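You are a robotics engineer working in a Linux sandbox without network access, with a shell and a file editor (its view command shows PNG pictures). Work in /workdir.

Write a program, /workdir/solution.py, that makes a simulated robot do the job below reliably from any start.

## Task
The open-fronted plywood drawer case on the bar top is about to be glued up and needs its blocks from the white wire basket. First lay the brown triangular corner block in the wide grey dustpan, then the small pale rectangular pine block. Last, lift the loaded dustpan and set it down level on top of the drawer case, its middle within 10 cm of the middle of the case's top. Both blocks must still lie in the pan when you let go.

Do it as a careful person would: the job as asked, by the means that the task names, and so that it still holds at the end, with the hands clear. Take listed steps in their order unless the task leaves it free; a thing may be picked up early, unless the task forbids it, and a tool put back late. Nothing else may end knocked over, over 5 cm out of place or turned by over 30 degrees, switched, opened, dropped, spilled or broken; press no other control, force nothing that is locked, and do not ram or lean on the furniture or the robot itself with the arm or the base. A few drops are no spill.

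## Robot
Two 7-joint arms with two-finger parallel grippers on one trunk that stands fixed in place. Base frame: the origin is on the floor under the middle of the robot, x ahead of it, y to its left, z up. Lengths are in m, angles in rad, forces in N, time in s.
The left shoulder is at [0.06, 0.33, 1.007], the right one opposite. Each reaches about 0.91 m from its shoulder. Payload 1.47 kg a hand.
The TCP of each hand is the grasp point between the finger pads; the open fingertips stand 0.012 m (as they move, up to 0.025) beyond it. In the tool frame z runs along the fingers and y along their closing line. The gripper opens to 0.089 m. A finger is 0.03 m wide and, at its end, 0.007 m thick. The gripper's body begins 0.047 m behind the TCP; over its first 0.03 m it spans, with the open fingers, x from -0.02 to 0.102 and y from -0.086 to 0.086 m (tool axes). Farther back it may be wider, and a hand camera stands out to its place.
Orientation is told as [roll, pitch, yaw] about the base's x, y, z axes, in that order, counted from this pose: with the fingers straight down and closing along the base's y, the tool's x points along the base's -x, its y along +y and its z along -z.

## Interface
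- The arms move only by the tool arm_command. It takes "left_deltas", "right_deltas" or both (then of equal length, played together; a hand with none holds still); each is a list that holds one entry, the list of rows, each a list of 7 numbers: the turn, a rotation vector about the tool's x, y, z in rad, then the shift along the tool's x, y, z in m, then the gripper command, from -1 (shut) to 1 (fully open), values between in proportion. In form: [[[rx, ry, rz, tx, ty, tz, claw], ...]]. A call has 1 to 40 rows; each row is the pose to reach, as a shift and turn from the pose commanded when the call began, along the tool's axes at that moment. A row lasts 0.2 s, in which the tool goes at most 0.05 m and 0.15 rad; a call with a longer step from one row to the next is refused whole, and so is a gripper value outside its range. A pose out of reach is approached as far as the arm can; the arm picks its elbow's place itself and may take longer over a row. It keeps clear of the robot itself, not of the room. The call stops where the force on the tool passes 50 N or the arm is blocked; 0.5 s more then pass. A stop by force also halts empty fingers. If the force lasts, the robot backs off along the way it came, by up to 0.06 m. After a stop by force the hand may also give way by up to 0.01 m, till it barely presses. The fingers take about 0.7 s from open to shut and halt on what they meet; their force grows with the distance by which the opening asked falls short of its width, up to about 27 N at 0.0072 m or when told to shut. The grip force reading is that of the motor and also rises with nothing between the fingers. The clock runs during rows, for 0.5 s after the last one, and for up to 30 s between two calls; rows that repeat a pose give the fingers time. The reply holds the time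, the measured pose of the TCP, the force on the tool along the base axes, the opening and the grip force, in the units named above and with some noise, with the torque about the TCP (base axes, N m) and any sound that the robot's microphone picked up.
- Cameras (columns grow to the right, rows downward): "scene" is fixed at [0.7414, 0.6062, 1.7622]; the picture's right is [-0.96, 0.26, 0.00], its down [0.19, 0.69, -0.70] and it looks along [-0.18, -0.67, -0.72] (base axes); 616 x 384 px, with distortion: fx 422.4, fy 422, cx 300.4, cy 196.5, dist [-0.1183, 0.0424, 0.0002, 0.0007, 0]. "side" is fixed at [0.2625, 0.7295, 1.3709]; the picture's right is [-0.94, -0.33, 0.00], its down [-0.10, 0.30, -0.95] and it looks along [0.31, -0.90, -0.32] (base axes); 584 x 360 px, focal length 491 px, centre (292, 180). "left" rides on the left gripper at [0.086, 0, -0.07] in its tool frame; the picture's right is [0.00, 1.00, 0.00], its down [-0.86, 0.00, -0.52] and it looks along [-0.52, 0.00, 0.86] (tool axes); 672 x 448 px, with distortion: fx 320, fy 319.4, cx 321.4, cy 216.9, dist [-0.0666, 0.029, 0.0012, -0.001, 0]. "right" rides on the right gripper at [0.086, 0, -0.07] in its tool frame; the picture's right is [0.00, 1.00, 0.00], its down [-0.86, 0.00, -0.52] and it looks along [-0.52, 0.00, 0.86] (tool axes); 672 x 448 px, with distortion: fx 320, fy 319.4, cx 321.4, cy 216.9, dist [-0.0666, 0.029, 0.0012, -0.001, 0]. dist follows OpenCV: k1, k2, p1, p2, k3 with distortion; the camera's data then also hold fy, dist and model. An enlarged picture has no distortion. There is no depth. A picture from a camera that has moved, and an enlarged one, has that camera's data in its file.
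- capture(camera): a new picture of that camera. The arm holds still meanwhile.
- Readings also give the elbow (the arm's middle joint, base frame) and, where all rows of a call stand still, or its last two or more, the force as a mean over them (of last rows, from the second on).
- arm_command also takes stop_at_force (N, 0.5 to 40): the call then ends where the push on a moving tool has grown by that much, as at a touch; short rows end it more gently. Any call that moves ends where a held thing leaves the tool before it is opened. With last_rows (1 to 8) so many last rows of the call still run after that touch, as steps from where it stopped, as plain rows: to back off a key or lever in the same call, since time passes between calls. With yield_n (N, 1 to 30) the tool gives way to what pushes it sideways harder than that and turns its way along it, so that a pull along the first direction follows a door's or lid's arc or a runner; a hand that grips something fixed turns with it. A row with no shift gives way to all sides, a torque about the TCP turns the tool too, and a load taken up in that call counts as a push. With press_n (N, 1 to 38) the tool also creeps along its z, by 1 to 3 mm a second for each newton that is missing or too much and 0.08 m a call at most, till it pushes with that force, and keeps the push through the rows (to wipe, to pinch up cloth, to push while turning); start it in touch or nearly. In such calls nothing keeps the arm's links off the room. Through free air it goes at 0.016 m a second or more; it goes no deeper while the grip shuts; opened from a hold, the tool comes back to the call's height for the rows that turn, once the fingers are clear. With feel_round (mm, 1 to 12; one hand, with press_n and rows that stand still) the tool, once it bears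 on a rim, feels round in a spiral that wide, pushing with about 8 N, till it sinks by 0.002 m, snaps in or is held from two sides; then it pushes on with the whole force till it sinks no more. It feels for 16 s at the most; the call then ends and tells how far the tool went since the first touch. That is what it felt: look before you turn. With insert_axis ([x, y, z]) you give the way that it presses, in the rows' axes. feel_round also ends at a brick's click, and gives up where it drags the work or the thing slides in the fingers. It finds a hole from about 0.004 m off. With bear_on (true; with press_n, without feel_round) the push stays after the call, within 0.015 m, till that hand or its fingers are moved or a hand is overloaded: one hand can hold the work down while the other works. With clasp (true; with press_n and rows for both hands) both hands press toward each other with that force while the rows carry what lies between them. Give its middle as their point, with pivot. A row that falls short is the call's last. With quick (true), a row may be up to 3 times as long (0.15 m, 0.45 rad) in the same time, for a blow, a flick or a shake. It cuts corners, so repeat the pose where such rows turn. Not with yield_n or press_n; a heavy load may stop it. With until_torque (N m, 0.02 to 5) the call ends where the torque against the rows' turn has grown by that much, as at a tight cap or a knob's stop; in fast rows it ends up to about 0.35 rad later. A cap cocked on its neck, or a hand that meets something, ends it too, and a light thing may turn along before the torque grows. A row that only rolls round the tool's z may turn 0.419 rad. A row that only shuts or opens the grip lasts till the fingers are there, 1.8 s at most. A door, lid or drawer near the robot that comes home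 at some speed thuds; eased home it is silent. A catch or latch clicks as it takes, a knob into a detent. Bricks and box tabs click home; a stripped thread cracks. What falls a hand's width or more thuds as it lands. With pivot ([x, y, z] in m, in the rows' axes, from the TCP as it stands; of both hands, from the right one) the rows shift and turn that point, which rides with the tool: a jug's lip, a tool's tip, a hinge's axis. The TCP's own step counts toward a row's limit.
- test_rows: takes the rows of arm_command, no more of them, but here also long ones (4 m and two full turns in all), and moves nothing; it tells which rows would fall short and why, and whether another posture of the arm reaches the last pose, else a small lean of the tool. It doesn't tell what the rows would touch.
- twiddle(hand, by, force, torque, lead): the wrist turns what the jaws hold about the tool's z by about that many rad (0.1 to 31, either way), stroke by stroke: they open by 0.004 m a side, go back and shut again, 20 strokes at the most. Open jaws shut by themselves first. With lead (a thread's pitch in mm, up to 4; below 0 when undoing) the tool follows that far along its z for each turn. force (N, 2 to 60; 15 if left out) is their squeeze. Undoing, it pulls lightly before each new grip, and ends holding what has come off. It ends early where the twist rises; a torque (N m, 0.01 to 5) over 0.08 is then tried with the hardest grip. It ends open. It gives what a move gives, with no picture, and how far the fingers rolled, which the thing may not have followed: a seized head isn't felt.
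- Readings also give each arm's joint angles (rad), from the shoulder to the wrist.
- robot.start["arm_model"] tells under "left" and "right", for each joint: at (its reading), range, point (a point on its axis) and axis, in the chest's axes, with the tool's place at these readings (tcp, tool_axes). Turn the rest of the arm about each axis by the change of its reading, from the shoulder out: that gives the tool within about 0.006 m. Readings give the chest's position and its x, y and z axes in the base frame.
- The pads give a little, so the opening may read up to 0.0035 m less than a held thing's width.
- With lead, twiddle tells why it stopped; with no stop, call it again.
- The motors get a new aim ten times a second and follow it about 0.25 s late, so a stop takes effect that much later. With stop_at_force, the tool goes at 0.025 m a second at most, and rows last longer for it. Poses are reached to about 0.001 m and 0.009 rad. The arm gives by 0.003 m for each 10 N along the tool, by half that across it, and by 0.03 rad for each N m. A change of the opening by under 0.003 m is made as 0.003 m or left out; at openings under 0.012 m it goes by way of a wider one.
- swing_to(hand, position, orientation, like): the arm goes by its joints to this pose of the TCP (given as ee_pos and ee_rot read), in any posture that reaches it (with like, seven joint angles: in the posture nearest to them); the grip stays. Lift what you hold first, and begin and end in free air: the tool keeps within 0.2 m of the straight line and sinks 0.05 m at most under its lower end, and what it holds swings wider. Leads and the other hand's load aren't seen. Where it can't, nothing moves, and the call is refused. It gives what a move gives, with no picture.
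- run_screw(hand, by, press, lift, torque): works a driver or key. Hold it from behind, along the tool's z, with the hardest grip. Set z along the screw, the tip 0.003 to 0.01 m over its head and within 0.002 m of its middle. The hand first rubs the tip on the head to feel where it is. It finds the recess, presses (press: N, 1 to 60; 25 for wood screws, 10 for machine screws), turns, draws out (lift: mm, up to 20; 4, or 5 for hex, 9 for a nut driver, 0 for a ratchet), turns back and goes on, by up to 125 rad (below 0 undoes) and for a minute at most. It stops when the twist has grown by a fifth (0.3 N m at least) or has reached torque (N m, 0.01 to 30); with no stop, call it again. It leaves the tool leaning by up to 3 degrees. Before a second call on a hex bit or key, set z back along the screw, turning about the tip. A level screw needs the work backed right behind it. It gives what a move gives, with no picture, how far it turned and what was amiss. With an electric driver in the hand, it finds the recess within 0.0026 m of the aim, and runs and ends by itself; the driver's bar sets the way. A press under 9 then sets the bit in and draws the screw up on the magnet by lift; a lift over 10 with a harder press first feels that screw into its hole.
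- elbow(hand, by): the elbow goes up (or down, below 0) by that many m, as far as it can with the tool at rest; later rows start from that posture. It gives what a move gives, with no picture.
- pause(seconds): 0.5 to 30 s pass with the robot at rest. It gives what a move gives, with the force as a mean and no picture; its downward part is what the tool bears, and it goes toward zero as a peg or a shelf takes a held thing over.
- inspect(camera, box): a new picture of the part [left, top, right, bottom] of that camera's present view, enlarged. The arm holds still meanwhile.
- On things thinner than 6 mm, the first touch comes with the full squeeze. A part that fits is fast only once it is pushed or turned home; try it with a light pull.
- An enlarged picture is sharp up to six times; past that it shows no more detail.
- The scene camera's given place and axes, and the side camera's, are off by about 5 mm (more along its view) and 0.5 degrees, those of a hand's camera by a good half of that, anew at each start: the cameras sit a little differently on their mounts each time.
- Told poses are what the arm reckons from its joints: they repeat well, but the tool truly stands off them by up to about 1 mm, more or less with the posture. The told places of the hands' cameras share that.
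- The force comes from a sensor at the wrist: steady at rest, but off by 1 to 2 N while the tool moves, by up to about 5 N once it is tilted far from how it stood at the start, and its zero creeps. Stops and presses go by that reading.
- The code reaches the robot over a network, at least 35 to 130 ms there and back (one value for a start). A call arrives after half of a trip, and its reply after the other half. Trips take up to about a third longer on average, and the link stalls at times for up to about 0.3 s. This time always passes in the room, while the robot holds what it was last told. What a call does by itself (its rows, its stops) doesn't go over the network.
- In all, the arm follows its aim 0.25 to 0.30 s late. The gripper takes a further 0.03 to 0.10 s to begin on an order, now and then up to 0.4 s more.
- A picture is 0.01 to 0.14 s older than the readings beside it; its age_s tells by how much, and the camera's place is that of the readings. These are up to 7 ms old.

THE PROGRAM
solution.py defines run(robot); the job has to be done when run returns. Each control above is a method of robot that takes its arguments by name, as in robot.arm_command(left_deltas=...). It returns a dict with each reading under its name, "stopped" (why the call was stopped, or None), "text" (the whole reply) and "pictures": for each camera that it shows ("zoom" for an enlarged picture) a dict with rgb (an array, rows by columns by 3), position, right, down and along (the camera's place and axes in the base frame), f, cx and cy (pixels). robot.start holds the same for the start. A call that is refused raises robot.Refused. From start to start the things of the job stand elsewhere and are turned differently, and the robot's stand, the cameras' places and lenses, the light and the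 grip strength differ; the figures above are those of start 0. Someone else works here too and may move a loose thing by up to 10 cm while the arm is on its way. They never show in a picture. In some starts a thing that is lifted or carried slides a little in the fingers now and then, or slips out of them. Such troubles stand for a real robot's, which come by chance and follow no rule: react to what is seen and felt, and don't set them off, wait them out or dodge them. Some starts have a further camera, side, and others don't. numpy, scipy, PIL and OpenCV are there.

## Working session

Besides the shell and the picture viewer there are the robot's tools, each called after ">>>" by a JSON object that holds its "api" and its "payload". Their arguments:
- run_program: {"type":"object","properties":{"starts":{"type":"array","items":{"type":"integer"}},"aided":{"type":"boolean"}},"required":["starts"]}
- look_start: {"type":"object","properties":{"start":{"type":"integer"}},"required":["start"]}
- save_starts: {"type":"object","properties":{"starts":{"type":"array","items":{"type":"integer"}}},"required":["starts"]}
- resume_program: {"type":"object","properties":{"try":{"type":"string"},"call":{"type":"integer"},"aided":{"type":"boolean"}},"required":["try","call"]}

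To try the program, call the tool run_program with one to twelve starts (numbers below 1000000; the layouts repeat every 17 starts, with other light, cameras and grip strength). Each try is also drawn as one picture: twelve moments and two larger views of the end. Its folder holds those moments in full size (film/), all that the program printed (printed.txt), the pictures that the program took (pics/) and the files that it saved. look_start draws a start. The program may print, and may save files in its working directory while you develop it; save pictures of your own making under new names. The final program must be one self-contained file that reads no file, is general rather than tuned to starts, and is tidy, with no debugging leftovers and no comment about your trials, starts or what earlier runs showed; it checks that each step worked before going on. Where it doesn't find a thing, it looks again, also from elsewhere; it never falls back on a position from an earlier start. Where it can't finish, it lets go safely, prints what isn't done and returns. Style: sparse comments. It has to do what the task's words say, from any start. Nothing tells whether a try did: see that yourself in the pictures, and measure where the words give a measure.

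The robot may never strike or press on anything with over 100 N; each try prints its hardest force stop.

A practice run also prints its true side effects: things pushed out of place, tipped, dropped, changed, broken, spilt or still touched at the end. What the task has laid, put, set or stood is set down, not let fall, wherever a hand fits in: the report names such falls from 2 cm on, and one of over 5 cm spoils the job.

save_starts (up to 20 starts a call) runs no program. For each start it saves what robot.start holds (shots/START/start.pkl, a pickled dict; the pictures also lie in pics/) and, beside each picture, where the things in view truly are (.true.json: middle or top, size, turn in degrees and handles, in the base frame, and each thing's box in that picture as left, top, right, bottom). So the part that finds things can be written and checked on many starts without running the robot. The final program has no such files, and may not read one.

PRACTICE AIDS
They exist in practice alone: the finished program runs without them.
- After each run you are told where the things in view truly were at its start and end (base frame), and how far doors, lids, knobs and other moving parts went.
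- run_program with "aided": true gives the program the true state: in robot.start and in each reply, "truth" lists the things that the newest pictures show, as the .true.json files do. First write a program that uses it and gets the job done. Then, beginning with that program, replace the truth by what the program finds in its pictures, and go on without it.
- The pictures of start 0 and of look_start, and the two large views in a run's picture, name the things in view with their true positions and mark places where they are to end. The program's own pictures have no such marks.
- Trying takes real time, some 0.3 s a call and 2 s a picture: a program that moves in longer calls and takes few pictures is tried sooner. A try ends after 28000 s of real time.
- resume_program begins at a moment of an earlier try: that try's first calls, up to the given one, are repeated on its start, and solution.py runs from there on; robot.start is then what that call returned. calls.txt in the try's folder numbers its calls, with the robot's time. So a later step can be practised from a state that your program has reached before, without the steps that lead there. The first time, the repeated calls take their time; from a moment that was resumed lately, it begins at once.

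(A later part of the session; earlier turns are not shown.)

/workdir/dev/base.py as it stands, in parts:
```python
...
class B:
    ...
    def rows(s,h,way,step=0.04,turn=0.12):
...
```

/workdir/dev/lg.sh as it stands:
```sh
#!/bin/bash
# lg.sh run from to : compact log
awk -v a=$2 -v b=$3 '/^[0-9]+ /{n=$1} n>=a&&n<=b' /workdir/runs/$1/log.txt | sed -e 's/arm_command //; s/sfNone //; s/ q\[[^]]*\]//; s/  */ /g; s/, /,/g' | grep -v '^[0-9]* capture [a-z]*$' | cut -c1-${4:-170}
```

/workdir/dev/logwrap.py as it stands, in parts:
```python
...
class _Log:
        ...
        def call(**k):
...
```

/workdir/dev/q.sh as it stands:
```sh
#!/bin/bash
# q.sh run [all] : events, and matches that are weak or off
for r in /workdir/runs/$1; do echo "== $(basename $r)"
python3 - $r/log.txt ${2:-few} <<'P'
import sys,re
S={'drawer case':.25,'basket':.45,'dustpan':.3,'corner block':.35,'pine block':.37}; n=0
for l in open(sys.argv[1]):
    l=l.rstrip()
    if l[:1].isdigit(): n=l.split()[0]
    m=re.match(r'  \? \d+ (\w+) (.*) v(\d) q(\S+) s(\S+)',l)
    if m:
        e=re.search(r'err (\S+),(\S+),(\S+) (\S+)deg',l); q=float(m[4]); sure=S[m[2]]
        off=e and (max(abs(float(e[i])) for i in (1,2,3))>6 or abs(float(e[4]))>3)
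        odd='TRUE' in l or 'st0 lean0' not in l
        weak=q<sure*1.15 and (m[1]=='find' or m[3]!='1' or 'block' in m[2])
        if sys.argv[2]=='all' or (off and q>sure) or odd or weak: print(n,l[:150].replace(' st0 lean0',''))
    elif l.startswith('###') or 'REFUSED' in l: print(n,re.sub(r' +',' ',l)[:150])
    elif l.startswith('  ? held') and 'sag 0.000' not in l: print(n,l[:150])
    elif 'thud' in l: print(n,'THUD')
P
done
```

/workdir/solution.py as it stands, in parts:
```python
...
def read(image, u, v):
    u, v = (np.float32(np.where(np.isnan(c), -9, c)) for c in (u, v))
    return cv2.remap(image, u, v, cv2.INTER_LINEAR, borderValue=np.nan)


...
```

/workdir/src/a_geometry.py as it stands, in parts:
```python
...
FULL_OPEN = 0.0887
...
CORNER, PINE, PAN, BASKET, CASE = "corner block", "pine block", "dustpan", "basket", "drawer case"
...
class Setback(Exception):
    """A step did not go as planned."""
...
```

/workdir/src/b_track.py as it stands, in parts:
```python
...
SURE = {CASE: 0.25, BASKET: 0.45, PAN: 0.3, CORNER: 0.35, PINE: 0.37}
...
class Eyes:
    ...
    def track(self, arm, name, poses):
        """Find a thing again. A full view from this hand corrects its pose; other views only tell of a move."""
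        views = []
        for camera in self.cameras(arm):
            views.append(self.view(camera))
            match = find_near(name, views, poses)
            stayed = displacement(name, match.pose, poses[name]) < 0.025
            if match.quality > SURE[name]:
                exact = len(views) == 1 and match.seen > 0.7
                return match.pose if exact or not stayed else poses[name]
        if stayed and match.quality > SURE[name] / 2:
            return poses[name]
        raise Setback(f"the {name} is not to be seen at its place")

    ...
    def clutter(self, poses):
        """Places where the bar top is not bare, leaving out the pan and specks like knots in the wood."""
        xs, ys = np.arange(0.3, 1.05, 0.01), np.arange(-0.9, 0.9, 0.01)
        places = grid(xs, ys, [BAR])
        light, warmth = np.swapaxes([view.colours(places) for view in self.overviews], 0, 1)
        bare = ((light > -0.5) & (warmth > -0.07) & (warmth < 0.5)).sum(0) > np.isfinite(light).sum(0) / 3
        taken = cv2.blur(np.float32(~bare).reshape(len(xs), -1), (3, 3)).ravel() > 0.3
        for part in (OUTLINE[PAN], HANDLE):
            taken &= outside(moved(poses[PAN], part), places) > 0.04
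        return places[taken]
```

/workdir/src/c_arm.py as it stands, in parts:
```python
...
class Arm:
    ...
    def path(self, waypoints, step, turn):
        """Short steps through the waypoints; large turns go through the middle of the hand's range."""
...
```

View /workdir/dev/m1.png

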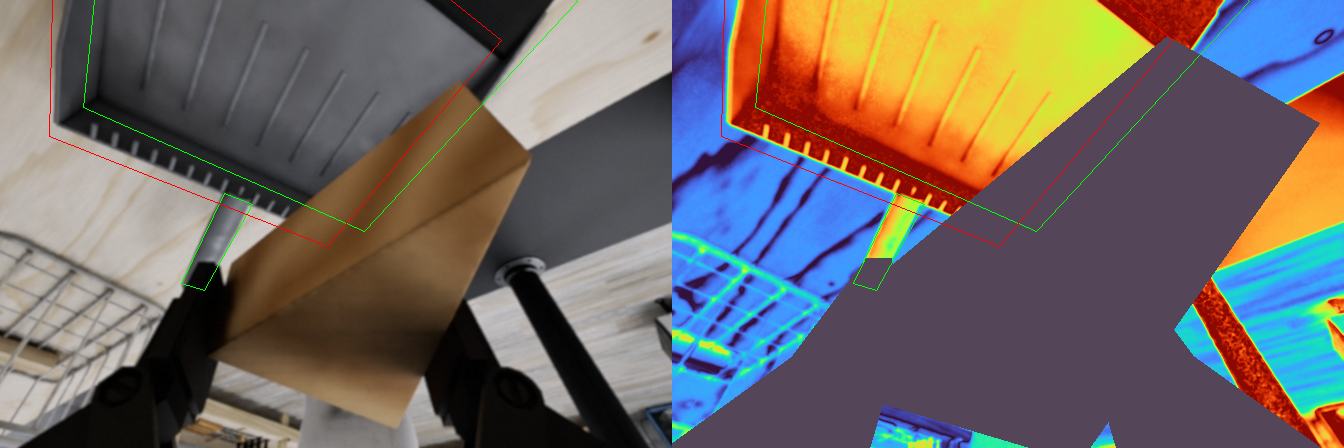

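```bash
cd /workdir && python3 - <<'E'
p='/workdir/src/b_track.py'; s=open(p).read()
s=s.replace('''            if match.quality > SURE[name]:
                exact''','''            if match.quality > SURE[name] and (stayed or match.seen > 0.75):
                exact''')
s=s.replace("np.arange(0.3, 1.05, 0.01), np.arange(-0.9","np.arange(0.2, 1.05, 0.01), np.arange(-0.9")
open(p,'w').write(s)
E
cat > dev/dropwrap.py <<'E'
import os as _os
_rng=np.random.default_rng(int.from_bytes(_os.urandom(4),'little')); _left={CORNER:2,PINE:2,PAN:0}
_send0=Arm.send
def _send(self,poses,**o):
    h=self.holding
    if h and _left[h.name] and len(poses)>6 and np.linalg.norm((poses[-1]-poses[0])[:2,3])>0.12:
        _left[h.name]-=1; i=int(_rng.uniform(0.1,0.8)*(len(poses)-3)); origin=np.linalg.inv(self.pose); rows=[]
        for k,pose in enumerate(poses[:i+2]+[poses[i+1]]*2):
            d=origin@pose; rows.append([float(v) for v in (*Rotation.from_matrix(d[:3,:3]).as_rotvec(),*d[:3,3],-1 if k<i else 2*h.opening/FULL_OPEN-1)])
        self.holding=None; self.opening=h.opening
        self.call('arm_command',**{self.name+'_deltas':[rows]}); raise Setback(f'TESTDROP {h.name}')
    return _send0(self,poses,**o)
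Arm.send=_send
E
sed -i 's#^ final)# drop) join src/a_geometry.py src/b_*.py src/c_arm.py src/d_plan.py src/e_job.py dev/dropwrap.py dev/logwrap.py > solution.py;;\n final)#' dev/build.sh; dev/build.sh drop
```

```text
1343 solution.py
```

>>> {"api": "run_program", "payload": {"starts": [52,53,54,57,58,60], "aided": true}}

```text
start 52: the program ran to its end; ended at 511 s after 247 calls; force stops 0; side effects: corner block was dropped, not set down; corner block was let fall 26 cm into its place; picture: runs/022_start52/film.png
truly, at the start (base frame, m): corner block middle [0.4, -0.06, 0.92], turned -90.0 degrees; dustpan middle [0.417, -0.456, 0.927], turned -80.0 degrees; pine block middle [0.4, 0.08, 0.91], turned 0.0 degrees; plywood drawer case middle [0.815, -0.454, 0.965], turned -93.0 degrees; freezer basket middle [0.4, 0.01, 0.98], turned 0.0 degrees; tape hook middle [0.433, 0.238, 0.917], slid to -0.0 (shut 0.0, open 0.6); tape measure lock middle [0.48, 0.234, 0.917], slid to 0.0 (shut 0.0, open 0.013); half driven screw middle [0.726, -0.641, 1.041], slid to 0.0097 (shut 0.0, open 0.016)
truly, at the end (base frame, m): corner block middle [0.55, -0.343, 0.897], turned -132.0 degrees; dustpan middle [0.341, -0.352, 0.927], turned -4.0 degrees; pine block middle [0.4, 0.08, 0.91], turned 0.0 degrees; plywood drawer case middle [0.815, -0.454, 0.965], turned -93.0 degrees
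truly, parts that move: tape hook slides from 0 (shut) to 600 (open) mm: -0 at the start, -0 to -0 on the way, -0 at the end; tape measure lock slides from 0 (shut) to 13 (open) mm: 0 at the start, 0 to 0 on the way, 0 at the end; half driven screw slides from 0 (shut) to 16 (open) mm: 9.7 at the start, 9.7 to 9.7 on the way, 9.7 at the end; started screw slides from 0 (shut) to 16 (open) mm: 0.1 at the start, 0.1 to 0.1 on the way, 0.1 at the end; misplaced screw slides from 0 (shut) to 16 (open) mm: 16 at the start, 16 to 16 on the way, 16 at the end; short bar clamp release button slides from 0 (shut) to 3 (open) mm: -0 at the start, -0 to -0 on the way, -0 at the end
[8] carry dustpan
[42] Setback: the corner block has moved.
[51] drag corner block
[85] Setback: TESTDROP corner block.
[93] Setback: the pan is out of reach.
[101] Setback: the pan is out of reach.
[109] Setback: the pan is out of reach.
[117] Setback: the pan is out of reach.
[125] Setback: the pan is out of reach.
[133] Setback: the pan is out of reach.
[141] Setback: the pan is out of reach.
[149] Setback: the pan is out of reach.
[157] Setback: the pan is out of reach.
[165] Setback: the pan is out of reach.
[173] Setback: the pan is out of reach.
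[181] Setback: the pan is out of reach.
[189] Setback: the pan is out of reach.
[197] Setback: the pan is out of reach.
[205] Setback: the pan is out of reach.
[213] Setback: the pan is out of reach.
[221] Setback: the pan is out of reach.
[229] Setback: the pan is out of reach.
[237] Setback: the pan is out of reach.
[245] Setback: the pan is out of reach.
[247] Not done: the corner block is not in the pan; the pine block is not in the pan; the pan is not on the middle of the case.

start 53: the program ran to its end; ended at 407 s after 250 calls; force stops 0; side effects: corner block was dropped, not set down; corner block was let fall 25 cm into its place; picture: runs/022_start53/film.png
truly, at the start (base frame, m): corner block middle [0.495, 0.187, 0.92], turned -90.0 degrees; dustpan middle [0.503, -0.13, 0.927], turned 94.0 degrees; pine block middle [0.487, 0.328, 0.91], turned 1.0 degrees; plywood drawer case middle [0.86, -0.108, 0.965], turned 76.0 degrees; freezer basket middle [0.489, 0.258, 0.98], turned 1.0 degrees; dishwasher start button middle [0.35, -0.22, 0.819], slid to -0.0 (shut 0.0, open 0.002); heavy program button middle [0.35, 0.042, 0.815], slid to -0.0 (shut 0.0, open 0.002); normal program button middle [0.35, 0.019, 0.815], slid to -0.0 (shut 0.0, open 0.002); eco program button middle [0.35, -0.005, 0.815], slid to -0.0 (shut 0.0, open 0.002)
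truly, at the end (base frame, m): corner block middle [0.585, 0.153, 0.92], turned -45.0 degrees; dustpan middle [0.503, -0.13, 0.927], turned 94.0 degrees; pine block middle [0.487, 0.328, 0.91], turned 1.0 degrees; plywood drawer case middle [0.86, -0.108, 0.965], turned 76.0 degrees
truly, parts that move: dishwasher start button slides from 0 (shut) to 2 (open) mm: -0 at the start, -0 to -0 on the way, -0 at the end; heavy program button slides from 0 (shut) to 2 (open) mm: -0 at the start, -0 to -0 on the way, -0 at the end; normal program button slides from 0 (shut) to 2 (open) mm: -0 at the start, -0 to -0 on the way, -0 at the end; eco program button slides from 0 (shut) to 2 (open) mm: -0 at the start, -0 to -0 on the way, -0 at the end; tape hook slides from 0 (shut) to 600 (open) mm: -0 at the start, -0 to -0 on the way, -0 at the end; tape measure lock slides from 0 (shut) to 13 (open) mm: 0 at the start, 0 to 0 on the way, 0 at the end; started nail slides from 0 (shut) to 20 (open) mm: 20 at the start, 20 to 20 on the way, 20 at the end
[22] Setback: TESTDROP corner block.
[30] drag corner block
[64] Setback: TESTDROP corner block.
[72] Setback: the corner block cannot be gripped.
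[80] Setback: the corner block cannot be gripped.
[88] Setback: the corner block cannot be gripped.
[96] Setback: the corner block cannot be gripped.
[104] Setback: the corner block cannot be gripped.
[112] Setback: the corner block cannot be gripped.
[120] Setback: the corner block cannot be gripped.
[128] Setback: the corner block cannot be gripped.
[136] Setback: the corner block cannot be gripped.
[144] Setback: the corner block cannot be gripped.
[152] Setback: the corner block cannot be gripped.
[160] Setback: the corner block cannot be gripped.
[168] Setback: the corner block cannot be gripped.
[176] Setback: the corner block cannot be gripped.
[192] Setback: the corner block cannot be gripped.
[200] Setback: the corner block cannot be gripped.
[208] Setback: the corner block cannot be gripped.
[216] Setback: the corner block cannot be gripped.
[232] Setback: the corner block cannot be gripped.
[240] Setback: the corner block cannot be gripped.
[248] Setback: the corner block cannot be gripped.
[250] Not done: the corner block is not in the pan; the pine block is not in the pan; the pan is not on the middle of the case.

start 54: the program ran to its end; ended at 383 s after 228 calls; force stops 0; side effects: corner block was dropped, not set down; spacer was dropped, not set down; picture: runs/022_start54/film.png
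truly, at the start (base frame, m): corner block middle [0.45, 0.49, 0.92], turned -90.0 degrees; dustpan middle [0.453, 0.087, 0.927], turned -70.0 degrees; pine block middle [0.45, 0.63, 0.91], turned 0.0 degrees; plywood drawer case middle [0.828, 0.095, 0.965], turned 92.0 degrees; dishwasher start button middle [0.3, 0.08, 0.819], slid to -0.0 (shut 0.0, open 0.002); cancel button middle [0.3, 0.175, 0.815], slid to -0.0 (shut 0.0, open 0.002); rinse program button middle [0.3, 0.225, 0.815], slid to -0.0 (shut 0.0, open 0.002)
truly, at the end (base frame, m): corner block middle [0.786, 0.103, 1.059], turned 169.0 degrees; dustpan middle [0.825, 0.135, 1.068], turned -87.0 degrees; pine block middle [0.903, 0.096, 1.049], turned -70.0 degrees; plywood drawer case middle [0.828, 0.095, 0.965], turned 92.0 degrees
truly, parts that move: dishwasher start button slides from 0 (shut) to 2 (open) mm: -0 at the start, -0 to -0 on the way, -0 at the end; cancel button slides from 0 (shut) to 2 (open) mm: -0 at the start, -0 to -0 on the way, -0 at the end; rinse program button slides from 0 (shut) to 2 (open) mm: -0 at the start, -0 to -0 on the way, -0 at the end; started nail slides from 0 (shut) to 20 (open) mm: 20 at the start, 20 to 20 on the way, 20 at the end; tape hook slides from 0 (shut) to 600 (open) mm: -0 at the start, -0 to -0 on the way, -0 at the end; tape measure lock slides from 0 (shut) to 13 (open) mm: 0 at the start, 0 to 0 on the way, 0 at the end; short bar clamp trigger turns from 0 (shut) to 24 (open) degrees: -0 at the start, -0 to -0 on the way, -0 at the end; cordless driver trigger slides from 0 (shut) to 8 (open) mm: -0 at the start, -0 to -0 on the way, -0 at the end
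[16] Setback: the corner block has moved.
[39] Setback: TESTDROP corner block.
[61] Setback: TESTDROP corner block.
[69] drag corner block
[134] Setback: TESTDROP pine block.
[157] Setback: TESTDROP pine block.
[228] Done: both blocks lie in the pan, which stands on the middle of the case.

start 57: the program ran to its end; ended at 637 s after 318 calls; force stops 0; side effects: spacer was dropped, not set down; corner block was dropped, not set down; picture: runs/022_start57/film.png
truly, at the start (base frame, m): corner block middle [0.493, 0.142, 0.92], turned -88.0 degrees; dustpan middle [0.48, -0.192, 0.927], turned 100.0 degrees; pine block middle [0.486, 0.283, 0.91], turned 2.0 degrees; plywood drawer case middle [0.875, -0.197, 0.965], turned -96.0 degrees; freezer basket middle [0.488, 0.212, 0.98], turned 2.0 degrees; heavy program button middle [0.35, -0.008, 0.815], slid to -0.0 (shut 0.0, open 0.002); normal program button middle [0.35, -0.031, 0.815], slid to -0.0 (shut 0.0, open 0.002); eco program button middle [0.35, -0.055, 0.815], slid to -0.0 (shut 0.0, open 0.002); dishwasher start button middle [0.35, -0.27, 0.819], slid to -0.0 (shut 0.0, open 0.002); glass program button middle [0.35, -0.078, 0.815], slid to -0.0 (shut 0.0, open 0.002); rapid program button middle [0.35, -0.102, 0.815], slid to -0.0 (shut 0.0, open 0.002); cancel button middle [0.35, -0.175, 0.815], slid to -0.0 (shut 0.0, open 0.002); rinse program button middle [0.35, -0.125, 0.815], slid to -0.0 (shut 0.0, open 0.002)
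truly, at the end (base frame, m): corner block middle [0.902, -0.132, 1.058], turned 9.0 degrees; dustpan middle [0.842, -0.188, 1.068], turned -7.0 degrees; pine block middle [0.899, -0.239, 1.058], turned -155.0 degrees; plywood drawer case middle [0.875, -0.197, 0.965], turned -96.0 degrees; freezer basket middle [0.488, 0.212, 0.98], turned 2.0 degrees
truly, parts that move: heavy program button slides from 0 (shut) to 2 (open) mm: -0 at the start, -0 to -0 on the way, -0 at the end; normal program button slides from 0 (shut) to 2 (open) mm: -0 at the start, -0 to -0 on the way, -0 at the end; eco program button slides from 0 (shut) to 2 (open) mm: -0 at the start, -0 to -0 on the way, -0 at the end; dishwasher start button slides from 0 (shut) to 2 (open) mm: -0 at the start, -0 to -0 on the way, -0 at the end; glass program button slides from 0 (shut) to 2 (open) mm: -0 at the start, -0 to -0 on the way, -0 at the end; rapid program button slides from 0 (shut) to 2 (open) mm: -0 at the start, -0 to -0 on the way, -0 at the end; cancel button slides from 0 (shut) to 2 (open) mm: -0 at the start, -0 to -0 on the way, -0 at the end; rinse program button slides from 0 (shut) to 2 (open) mm: -0 at the start, -0 to -0 on the way, -0 at the end
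[22] Setback: TESTDROP corner block.
[38] drag corner block
[72] Setback: TESTDROP corner block.
[88] drag corner block
[154] Setback: TESTDROP pine block.
[185] Setback: TESTDROP pine block.
[210] Setback: the pine block could not be found.
[226] drag pine block
[318] Done: both blocks lie in the pan, which stands on the middle of the case.

start 58: the program ran to its end; ended at 492 s after 286 calls; force stops 0; side effects: corner block was dropped, not set down; spacer was dropped, not set down; picture: runs/022_start58/film.png
truly, at the start (base frame, m): corner block middle [0.492, 0.188, 0.92], turned -91.0 degrees; dustpan middle [0.473, -0.267, 0.927], turned 77.0 degrees; pine block middle [0.486, 0.329, 0.91], turned 0.0 degrees; plywood drawer case middle [0.841, -0.181, 0.965], turned 69.0 degrees; freezer basket middle [0.488, 0.259, 0.98], turned 0.0 degrees; dishwasher start button middle [0.35, -0.22, 0.819], slid to -0.0 (shut 0.0, open 0.002)
truly, at the end (base frame, m): corner block middle [0.884, -0.152, 1.059], turned 160.0 degrees; dustpan middle [0.808, -0.169, 1.068], turned -21.0 degrees; pine block middle [0.844, -0.225, 1.049], turned -154.0 degrees; plywood drawer case middle [0.841, -0.181, 0.965], turned 69.0 degrees
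truly, parts that move: dishwasher start button slides from 0 (shut) to 2 (open) mm: -0 at the start, -0 to -0 on the way, -0 at the end; started nail slides from 0 (shut) to 20 (open) mm: 20 at the start, 20 to 20 on the way, 20 at the end; tape hook slides from 0 (shut) to 600 (open) mm: -0 at the start, -0 to -0 on the way, -0 at the end; tape measure lock slides from 0 (shut) to 13 (open) mm: 0 at the start, 0 to 0 on the way, 0 at the end; dishwasher door turns from 0 (shut) to 88 (open) degrees: 0 at the start, 0 to 0 on the way, 0 at the end; short bar clamp trigger turns from 0 (shut) to 24 (open) degrees: -0 at the start, -0 to -0 on the way, -0 at the end; short bar clamp release button slides from 0 (shut) to 3 (open) mm: -0 at the start, -0 to -0 on the way, -0 at the end; short bar clamp jaw slides from 0 (shut) to 167 (open) mm: 15 at the start, 15 to 15 on the way, 15 at the end
[19] Setback: the corner block slipped out of the fingers.
[51] Setback: TESTDROP corner block.
[59] drag corner block
[93] Setback: TESTDROP corner block.
[109] drag corner block
[175] Setback: TESTDROP pine block.
[206] Setback: TESTDROP pine block.
[286] Done: both blocks lie in the pan, which stands on the middle of the case.

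start 60: the program ran to its end; ended at 1590 s after 632 calls; force stops 0; side effects: corner block was dropped, not set down; corner block was let fall 21 cm into its place; picture: runs/022_start60/film.png
truly, at the start (base frame, m): corner block middle [0.55, 0.14, 0.92], turned -90.0 degrees; dustpan middle [0.55, -0.211, 0.927], turned -174.0 degrees; pine block middle [0.55, 0.28, 0.91], turned 0.0 degrees; plywood drawer case middle [0.885, -0.18, 0.965], turned -88.0 degrees; freezer basket middle [0.55, 0.21, 0.98], turned 0.0 degrees
truly, at the end (base frame, m): corner block middle [0.561, 0.086, 0.951], turned -174.0 degrees; dustpan middle [0.55, -0.211, 0.927], turned -174.0 degrees; pine block middle [0.549, 0.28, 0.91], turned 0.0 degrees; plywood drawer case middle [0.885, -0.18, 0.965], turned -88.0 degrees
truly, parts that move: started screw slides from 0 (shut) to 16 (open) mm: 0.1 at the start, 0.1 to 0.1 on the way, 0.1 at the end; tape measure lock slides from 0 (shut) to 13 (open) mm: 0 at the start, 0 to 0 on the way, 0 at the end; tape hook slides from 0 (shut) to 600 (open) mm: -0 at the start, -0 to -0 on the way, -0 at the end
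[27] Setback: the corner block slipped out of the fingers.
[59] Setback: TESTDROP corner block.
[75] drag corner block
[83] Setback: the top of the corner block was not felt where it should be.
[101] drag corner block
[109] Setback: the top of the corner block was not felt where it should be.
[127] drag corner block
[135] Setback: the top of the corner block was not felt where it should be.
[153] drag corner block
[161] Setback: the top of the corner block was not felt where it should be.
[179] drag corner block
[187] Setback: the top of the corner block was not felt where it should be.
[205] drag corner block
[213] Setback: the top of the corner block was not felt where it should be.
[231] drag corner block
[239] Setback: the top of the corner block was not felt where it should be.
[257] drag corner block
[265] Setback: the top of the corner block was not felt where it should be.
[283] drag corner block
[291] Setback: the top of the corner block was not felt where it should be.
[309] drag corner block
[317] Setback: the top of the corner block was not felt where it should be.
[335] drag corner block
[343] Setback: the top of the corner block was not felt where it should be.
[361] drag corner block
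[369] Setback: the top of the corner block was not felt where it should be.
[387] drag corner block
[395] Setback: the top of the corner block was not felt where it should be.
[413] drag corner block
[421] Setback: the top of the corner block was not felt where it should be.
[439] drag corner block
[447] Setback: the top of the corner block was not felt where it should be.
[465] drag corner block
[473] Setback: the top of the corner block was not felt where it should be.
[491] drag corner block
[499] Setback: the top of the corner block was not felt where it should be.
[517] drag corner block
[525] Setback: the top of the corner block was not felt where it should be.
[543] drag corner block
[551] Setback: the top of the corner block was not felt where it should be.
[569] drag corner block
[577] Setback: the top of the corner block was not felt where it should be.
[595] drag corner block
[603] Setback: the top of the corner block was not felt where it should be.
[621] drag corner block
[629] Setback: the top of the corner block was not felt where it should be.
[632] Not done: the corner block is not in the pan; the pine block is not in the pan; the pan is not on the middle of the case.
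```

```bash
cd /workdir && for r in 52:85:93 53:64:72 60:59:83; do IFS=: read s a b <<<$r; echo == $s; dev/lg.sh 022_start$s $a $b 170 | grep -v 'swing_to\|n1 t\|find dra\|find bas' | grep '~\|?\|###\|sf' ; done; ls runs/022_start52/film | head -20; python3 - <<'E'
import cv2,glob,sys
sys.path.insert(0,'/workdir/dev')
ims=[]
for s in (52,53,60):
    im=cv2.imread(f'/workdir/runs/022_start{s}/film.png'); ims.append(im[600:,:640])
import numpy as np
cv2.imwrite('/workdir/dev/m1.png',np.hstack(ims))
E
```

```text
== 52
 ~ corner block [0.55,-0.343,0.897] yaw -132.0 tilt 95 z [0.825,0.969]
### Setback: TESTDROP corner block.
 ? 31 find dustpan v4 q0.55 s1.61 at [0.407,-0.355,0.918] yaw-4 st0 lean0 err +4,+1,+0 -0.3deg 0.6s
 ? 32 find corner block v4 q0.60 s1.90 at [0.554,-0.341,0.919] yaw51 st2 lean0 TRUE [0.55,-0.343,0.897] tilt 95 2.6s
 ? 33 find pine block v4 q0.64 s2.12 at [0.4,0.081,0.91] yaw-0 st0 lean0 err +0,+1,+0 -0.0deg 0.4s
### Setback: the pan is out of reach.
== 53
 ~ corner block [0.585,0.153,0.92] yaw -45.0 tilt 0 z [0.901,0.939]
### Setback: TESTDROP corner block.
 ? 24 find dustpan v4 q0.54 s2.63 at [0.501,-0.066,0.918] yaw94 st0 lean0 err +3,+1,+0 +0.0deg 0.6s
 ? 25 find corner block v4 q0.59 s2.09 at [0.563,0.155,0.92] yaw-45 st0 lean0 err +2,+2,+0 +0.2deg 0.3s
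 ? 26 find pine block v4 q0.66 s2.08 at [0.489,0.33,0.91] yaw0 st0 lean0 err +2,+2,+0 -0.6deg 0.4s
### Setback: the corner block cannot be gripped.
== 60
 ~ corner block [0.561,0.086,0.951] yaw -174.0 tilt 90 z [0.901,1.001]
### Setback: TESTDROP corner block.
 ? 20 find dustpan v4 q0.46 s3.22 at [0.488,-0.216,0.918] yaw-174 st0 lean0 err +0,+2,+0 +0.2deg 0.6s
 ? 21 find corner block v4 q0.44 s2.85 at [0.544,0.092,0.934] yaw-13 st1 lean0 TRUE [0.561,0.086,0.951] tilt 90 6.2s
 ? 22 find pine block v4 q0.49 s3.92 at [0.547,0.28,0.91] yaw0 st0 lean0 err -2,-0,+0 +0.1deg 6.7s
 ? 24 find corner block v8 q0.46 s5.94 at [0.545,0.092,0.934] yaw-14 st1 lean0 TRUE [0.561,0.086,0.951] tilt 90 12.3s
### drag corner block left cost 1.73 grip [-0.017 0.074 0.019] [ 0. 46. -90.] open 0.000 goal [0.565 0.146 0.951] -14 () {}
 ? 25 find_near corner block v1 q0.69 s0.95 at [0.545,0.093,0.934] yaw-15 st1 lean0 TRUE [0.561,0.086,0.951] tilt 90 0.1s
80 left n6 sf5 t200.0 p[0.5447,0.0927,1.0857] r[ 0. -0. 119.] e1.28 gap0.0 F[-0.4,0.3,0.5] T[-0.04,-0.06,-0.01] 
 ? 26 find_near corner block v1 q0.69 s0.88 at [0.545,0.092,0.934] yaw-15 st1 lean0 TRUE [0.561,0.086,0.951] tilt 90 0.1s
83 left n15 sf3 t204.7 p[0.5443,0.0923,1.015] r[ 0. -0. 120.] e1.28 gap0.0 F[-0.4,-0.1,0.1] T[0.01,-0.07,0.0] 
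### Setback: the top of the corner block was not felt where it should be.
00_0s.png
01_33s.png
02_47s.png
03_74s.png
04_98s.png
05_128s.png
06_153s.png
07_213s.png
08_266s.png
09_334s.png
10_402s.png
11_511s.png
```

View /workdir/dev/m1.png

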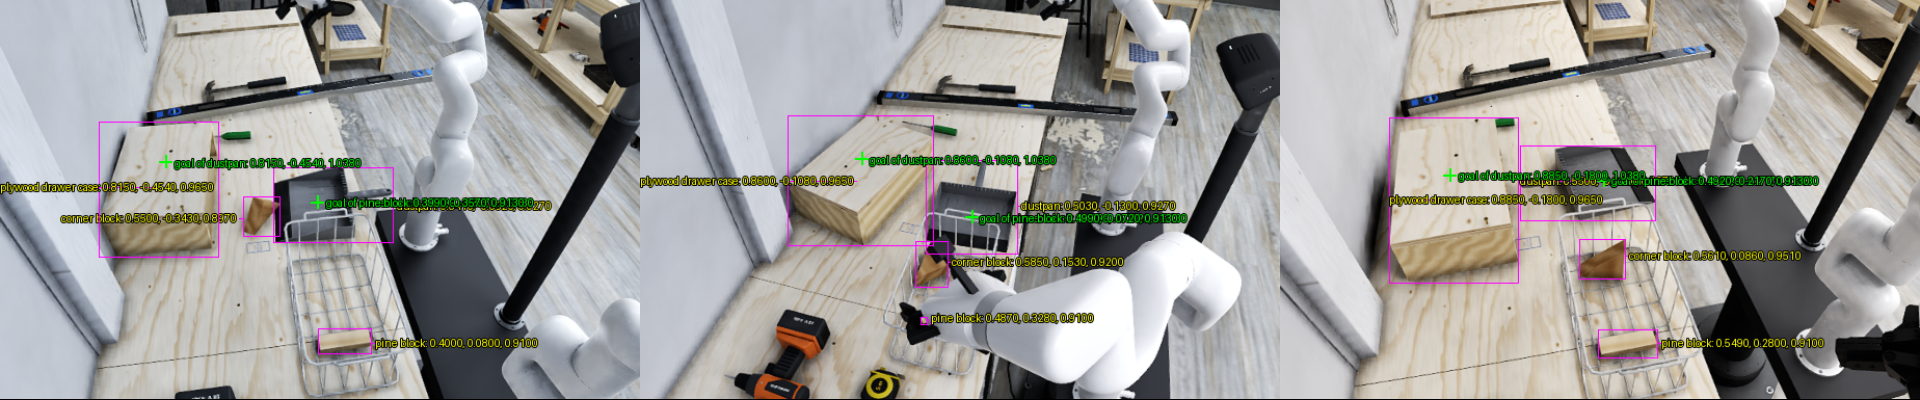

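```bash
cd /workdir && dev/q.sh '022_start5[478]' | grep -v '### load\|Done\|THUD\|### carry' | cut -c1-135 | sed 's/ find / /; s/ block//'
```

```text
== 022_start54
16 ### Setback: the corner has moved.
39 ### Setback: TESTDROP corner.
61 ### Setback: TESTDROP corner.
69   ? 27 corner v4 q0.65 s2.70 at [0.509, 0.333, 0.914] yaw27 TRUE [0.515, 0.355, 0.914] tilt 180 1.4s
69 ### drag corner left cost 4.89 grip [-0.018 -0.02 0.063] [-27. -0. 24.] open 0.000 goal [0.517 0.295 0.895] 27 () {}
73   ? 29 find_near corner v1 q0.67 s0.94 at [0.509, 0.332, 0.914] yaw26 TRUE [0.515, 0.355, 0.914] tilt 180 0.1s
75   ? 30 find_near corner v1 q0.68 s0.80 at [0.508, 0.332, 0.914] yaw26 TRUE [0.515, 0.355, 0.914] tilt 180 0.1s
89   ? 34 corner v4 q0.63 s3.47 at [0.509, 0.274, 0.914] yaw25 TRUE [0.515, 0.295, 0.914] tilt 180 0.3s
93   ? 36 find_near corner v1 q0.67 s0.98 at [0.508, 0.272, 0.914] yaw26 TRUE [0.515, 0.295, 0.914] tilt 180 0.1s
95   ? 37 find_near corner v1 q0.67 s0.95 at [0.509, 0.272, 0.914] yaw25 TRUE [0.515, 0.295, 0.914] tilt 180 0.1s
120   ? 43 corner v4 q0.65 s2.26 at [0.446, 0.029, 0.917] yaw97 TRUE [0.426, 0.042, 0.918] tilt 180 0.3s
134 ### Setback: TESTDROP pine.
143   ? 50 corner v4 q0.59 s3.12 at [0.444, 0.029, 0.917] yaw96 TRUE [0.426, 0.042, 0.918] tilt 180 0.3s
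157 ### Setback: TESTDROP pine.
166   ? 57 corner v4 q0.65 s3.91 at [0.447, 0.029, 0.917] yaw96 TRUE [0.426, 0.042, 0.918] tilt 180 0.4s
198   ? 66 corner v4 q0.65 s2.26 at [0.447, 0.029, 0.917] yaw97 TRUE [0.426, 0.042, 0.918] tilt 180 0.3s
228   ? 75 corner v4 q0.64 s2.35 at [0.802, 0.085, 1.057] yaw78 TRUE [0.786, 0.103, 1.059] tilt 180 0.3s
== 022_start57
22 ### Setback: TESTDROP corner.
30   ? 10 dustpan v4 q0.34 s2.41 at [0.469, -0.126, 0.918] yaw101 err -0,+4,+0 +0.6deg 3.2s
38 ### drag corner left cost 4.54 grip [-0.016 -0.015 0.063] [156. -0. -12.] open 0.000 goal [0.485 0.113 0.901] -111 () {}
72 ### Setback: TESTDROP corner.
88 ### drag corner left cost 6.75 grip [-0.019 -0.02 0.063] [146. -0. -24.] open 0.000 goal [0.476 0.108 0.901] -131 () {}
154 ### Setback: TESTDROP pine.
185 ### Setback: TESTDROP pine.
194   ? 61 pine v4 q0.24 s3.92 at [0.661, 0.187, 0.904] yaw-96 TRUE [0.533, 0.127, 0.918] tilt 90 6.8s
202   ? 62 pine v8 q0.20 s8.04 at [0.661, 0.187, 0.904] yaw-96 TRUE [0.533, 0.127, 0.918] tilt 90 13.0s
210 ### Setback: the pine could not be found.
218   ? 68 pine v4 q0.42 s3.37 at [0.535, 0.132, 0.918] yaw55 st1 lean0 TRUE [0.533, 0.127, 0.918] tilt 90 6.7s
226   ? 69 pine v8 q0.41 s4.83 at [0.532, 0.129, 0.918] yaw55 st1 lean0 TRUE [0.533, 0.127, 0.918] tilt 90 13.2s
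226 ### drag pine left cost 2.25 grip [0.001 0.043 0.011] [ 0. -20. -102.] open 0.000 goal [0.484 0.134 0.918] 55 () {}
230   ? 70 find_near pine v1 q0.51 s0.92 at [0.53, 0.127, 0.918] yaw55 st1 lean0 TRUE [0.533, 0.127, 0.918] tilt 90 0.2s
232   ? 71 find_near pine v1 q0.46 s0.81 at [0.528, 0.122, 0.918] yaw54 st1 lean0 TRUE [0.533, 0.127, 0.918] tilt 90 0.2s
246   ? 76 pine v4 q0.41 s3.28 at [0.502, 0.13, 0.918] yaw51 st1 lean0 TRUE [0.5, 0.125, 0.918] tilt 90 6.9s
254   ? 77 pine v8 q0.40 s4.65 at [0.502, 0.13, 0.918] yaw52 st1 lean0 TRUE [0.5, 0.125, 0.918] tilt 90 14.0s
258   ? 78 find_near pine v1 q0.51 s0.89 at [0.497, 0.124, 0.918] yaw52 st1 lean0 TRUE [0.5, 0.125, 0.918] tilt 90 0.2s
260   ? 79 find_near pine v1 q0.47 s0.83 at [0.498, 0.124, 0.918] yaw52 st1 lean0 TRUE [0.5, 0.125, 0.918] tilt 90 0.2s
287   ? 87 pine v4 q0.69 s3.35 at [0.52, -0.12, 0.916] yaw-49 st1 lean0 TRUE [0.52, -0.123, 0.916] tilt 90 0.4s
305   ? 92 find_near drawer case v2 q0.51 s1.07 at [0.876, -0.189, 0.965] yaw84 err +1,+8,-0 -0.4deg 0.2s
318   ? 97 pine v4 q0.63 s1.82 at [0.899, -0.235, 1.055] yaw-154 st1 lean0 TRUE [0.899, -0.239, 1.058] tilt 91 0.4s
== 022_start58
19 ### Setback: the corner slipped out of the fingers.
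29   ? 10 dustpan v4 q0.34 s2.46 at [0.487, -0.204, 0.918] yaw77 err -0,+2,+0 +0.2deg 3.1s
51 ### Setback: TESTDROP corner.
59   ? 19 corner v4 q0.56 s3.03 at [0.475, 0.158, 0.92] yaw15 TRUE [0.486, 0.177, 0.92] tilt 180 0.3s
59 ### drag corner left cost 1.28 grip [-0.017 -0.017 0.062] [30. -0. 0.] open 0.000 goal [0.487 0.218 0.901] 15 () {}
63   ? 21 find_near corner v1 q0.69 s1.03 at [0.475, 0.156, 0.92] yaw14 TRUE [0.486, 0.177, 0.92] tilt 180 0.1s
65   ? 22 find_near corner v1 q0.69 s0.94 at [0.475, 0.156, 0.92] yaw14 TRUE [0.486, 0.177, 0.92] tilt 180 0.1s
79   ? 26 corner v4 q0.53 s4.19 at [0.477, 0.191, 0.92] yaw10 TRUE [0.489, 0.21, 0.92] tilt 180 0.3s
83   ? 28 find_near corner v1 q0.69 s0.98 at [0.477, 0.19, 0.92] yaw10 TRUE [0.489, 0.21, 0.92] tilt 180 0.1s
85   ? 29 find_near corner v1 q0.69 s0.96 at [0.477, 0.19, 0.92] yaw9 TRUE [0.489, 0.21, 0.92] tilt 180 0.1s
93 ### Setback: TESTDROP corner.
109 ### drag corner left cost 3.83 grip [-0.017 -0.016 0.063] [ 12. -0. -18.] open 0.000 goal [0.501 0.218 0.901] -87 () {}
175 ### Setback: TESTDROP pine.
206 ### Setback: TESTDROP pine.
278   ? 84 dustpan v4 q0.34 s1.68 at [0.864, -0.188, 1.059] yaw-21 err -2,+3,+0 -0.2deg 3.5s
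286   ? 87 dustpan v8 q0.30 s3.21 at [0.865, -0.188, 1.058] yaw-21 err -2,+3,-0 -0.4deg 6.6s
```

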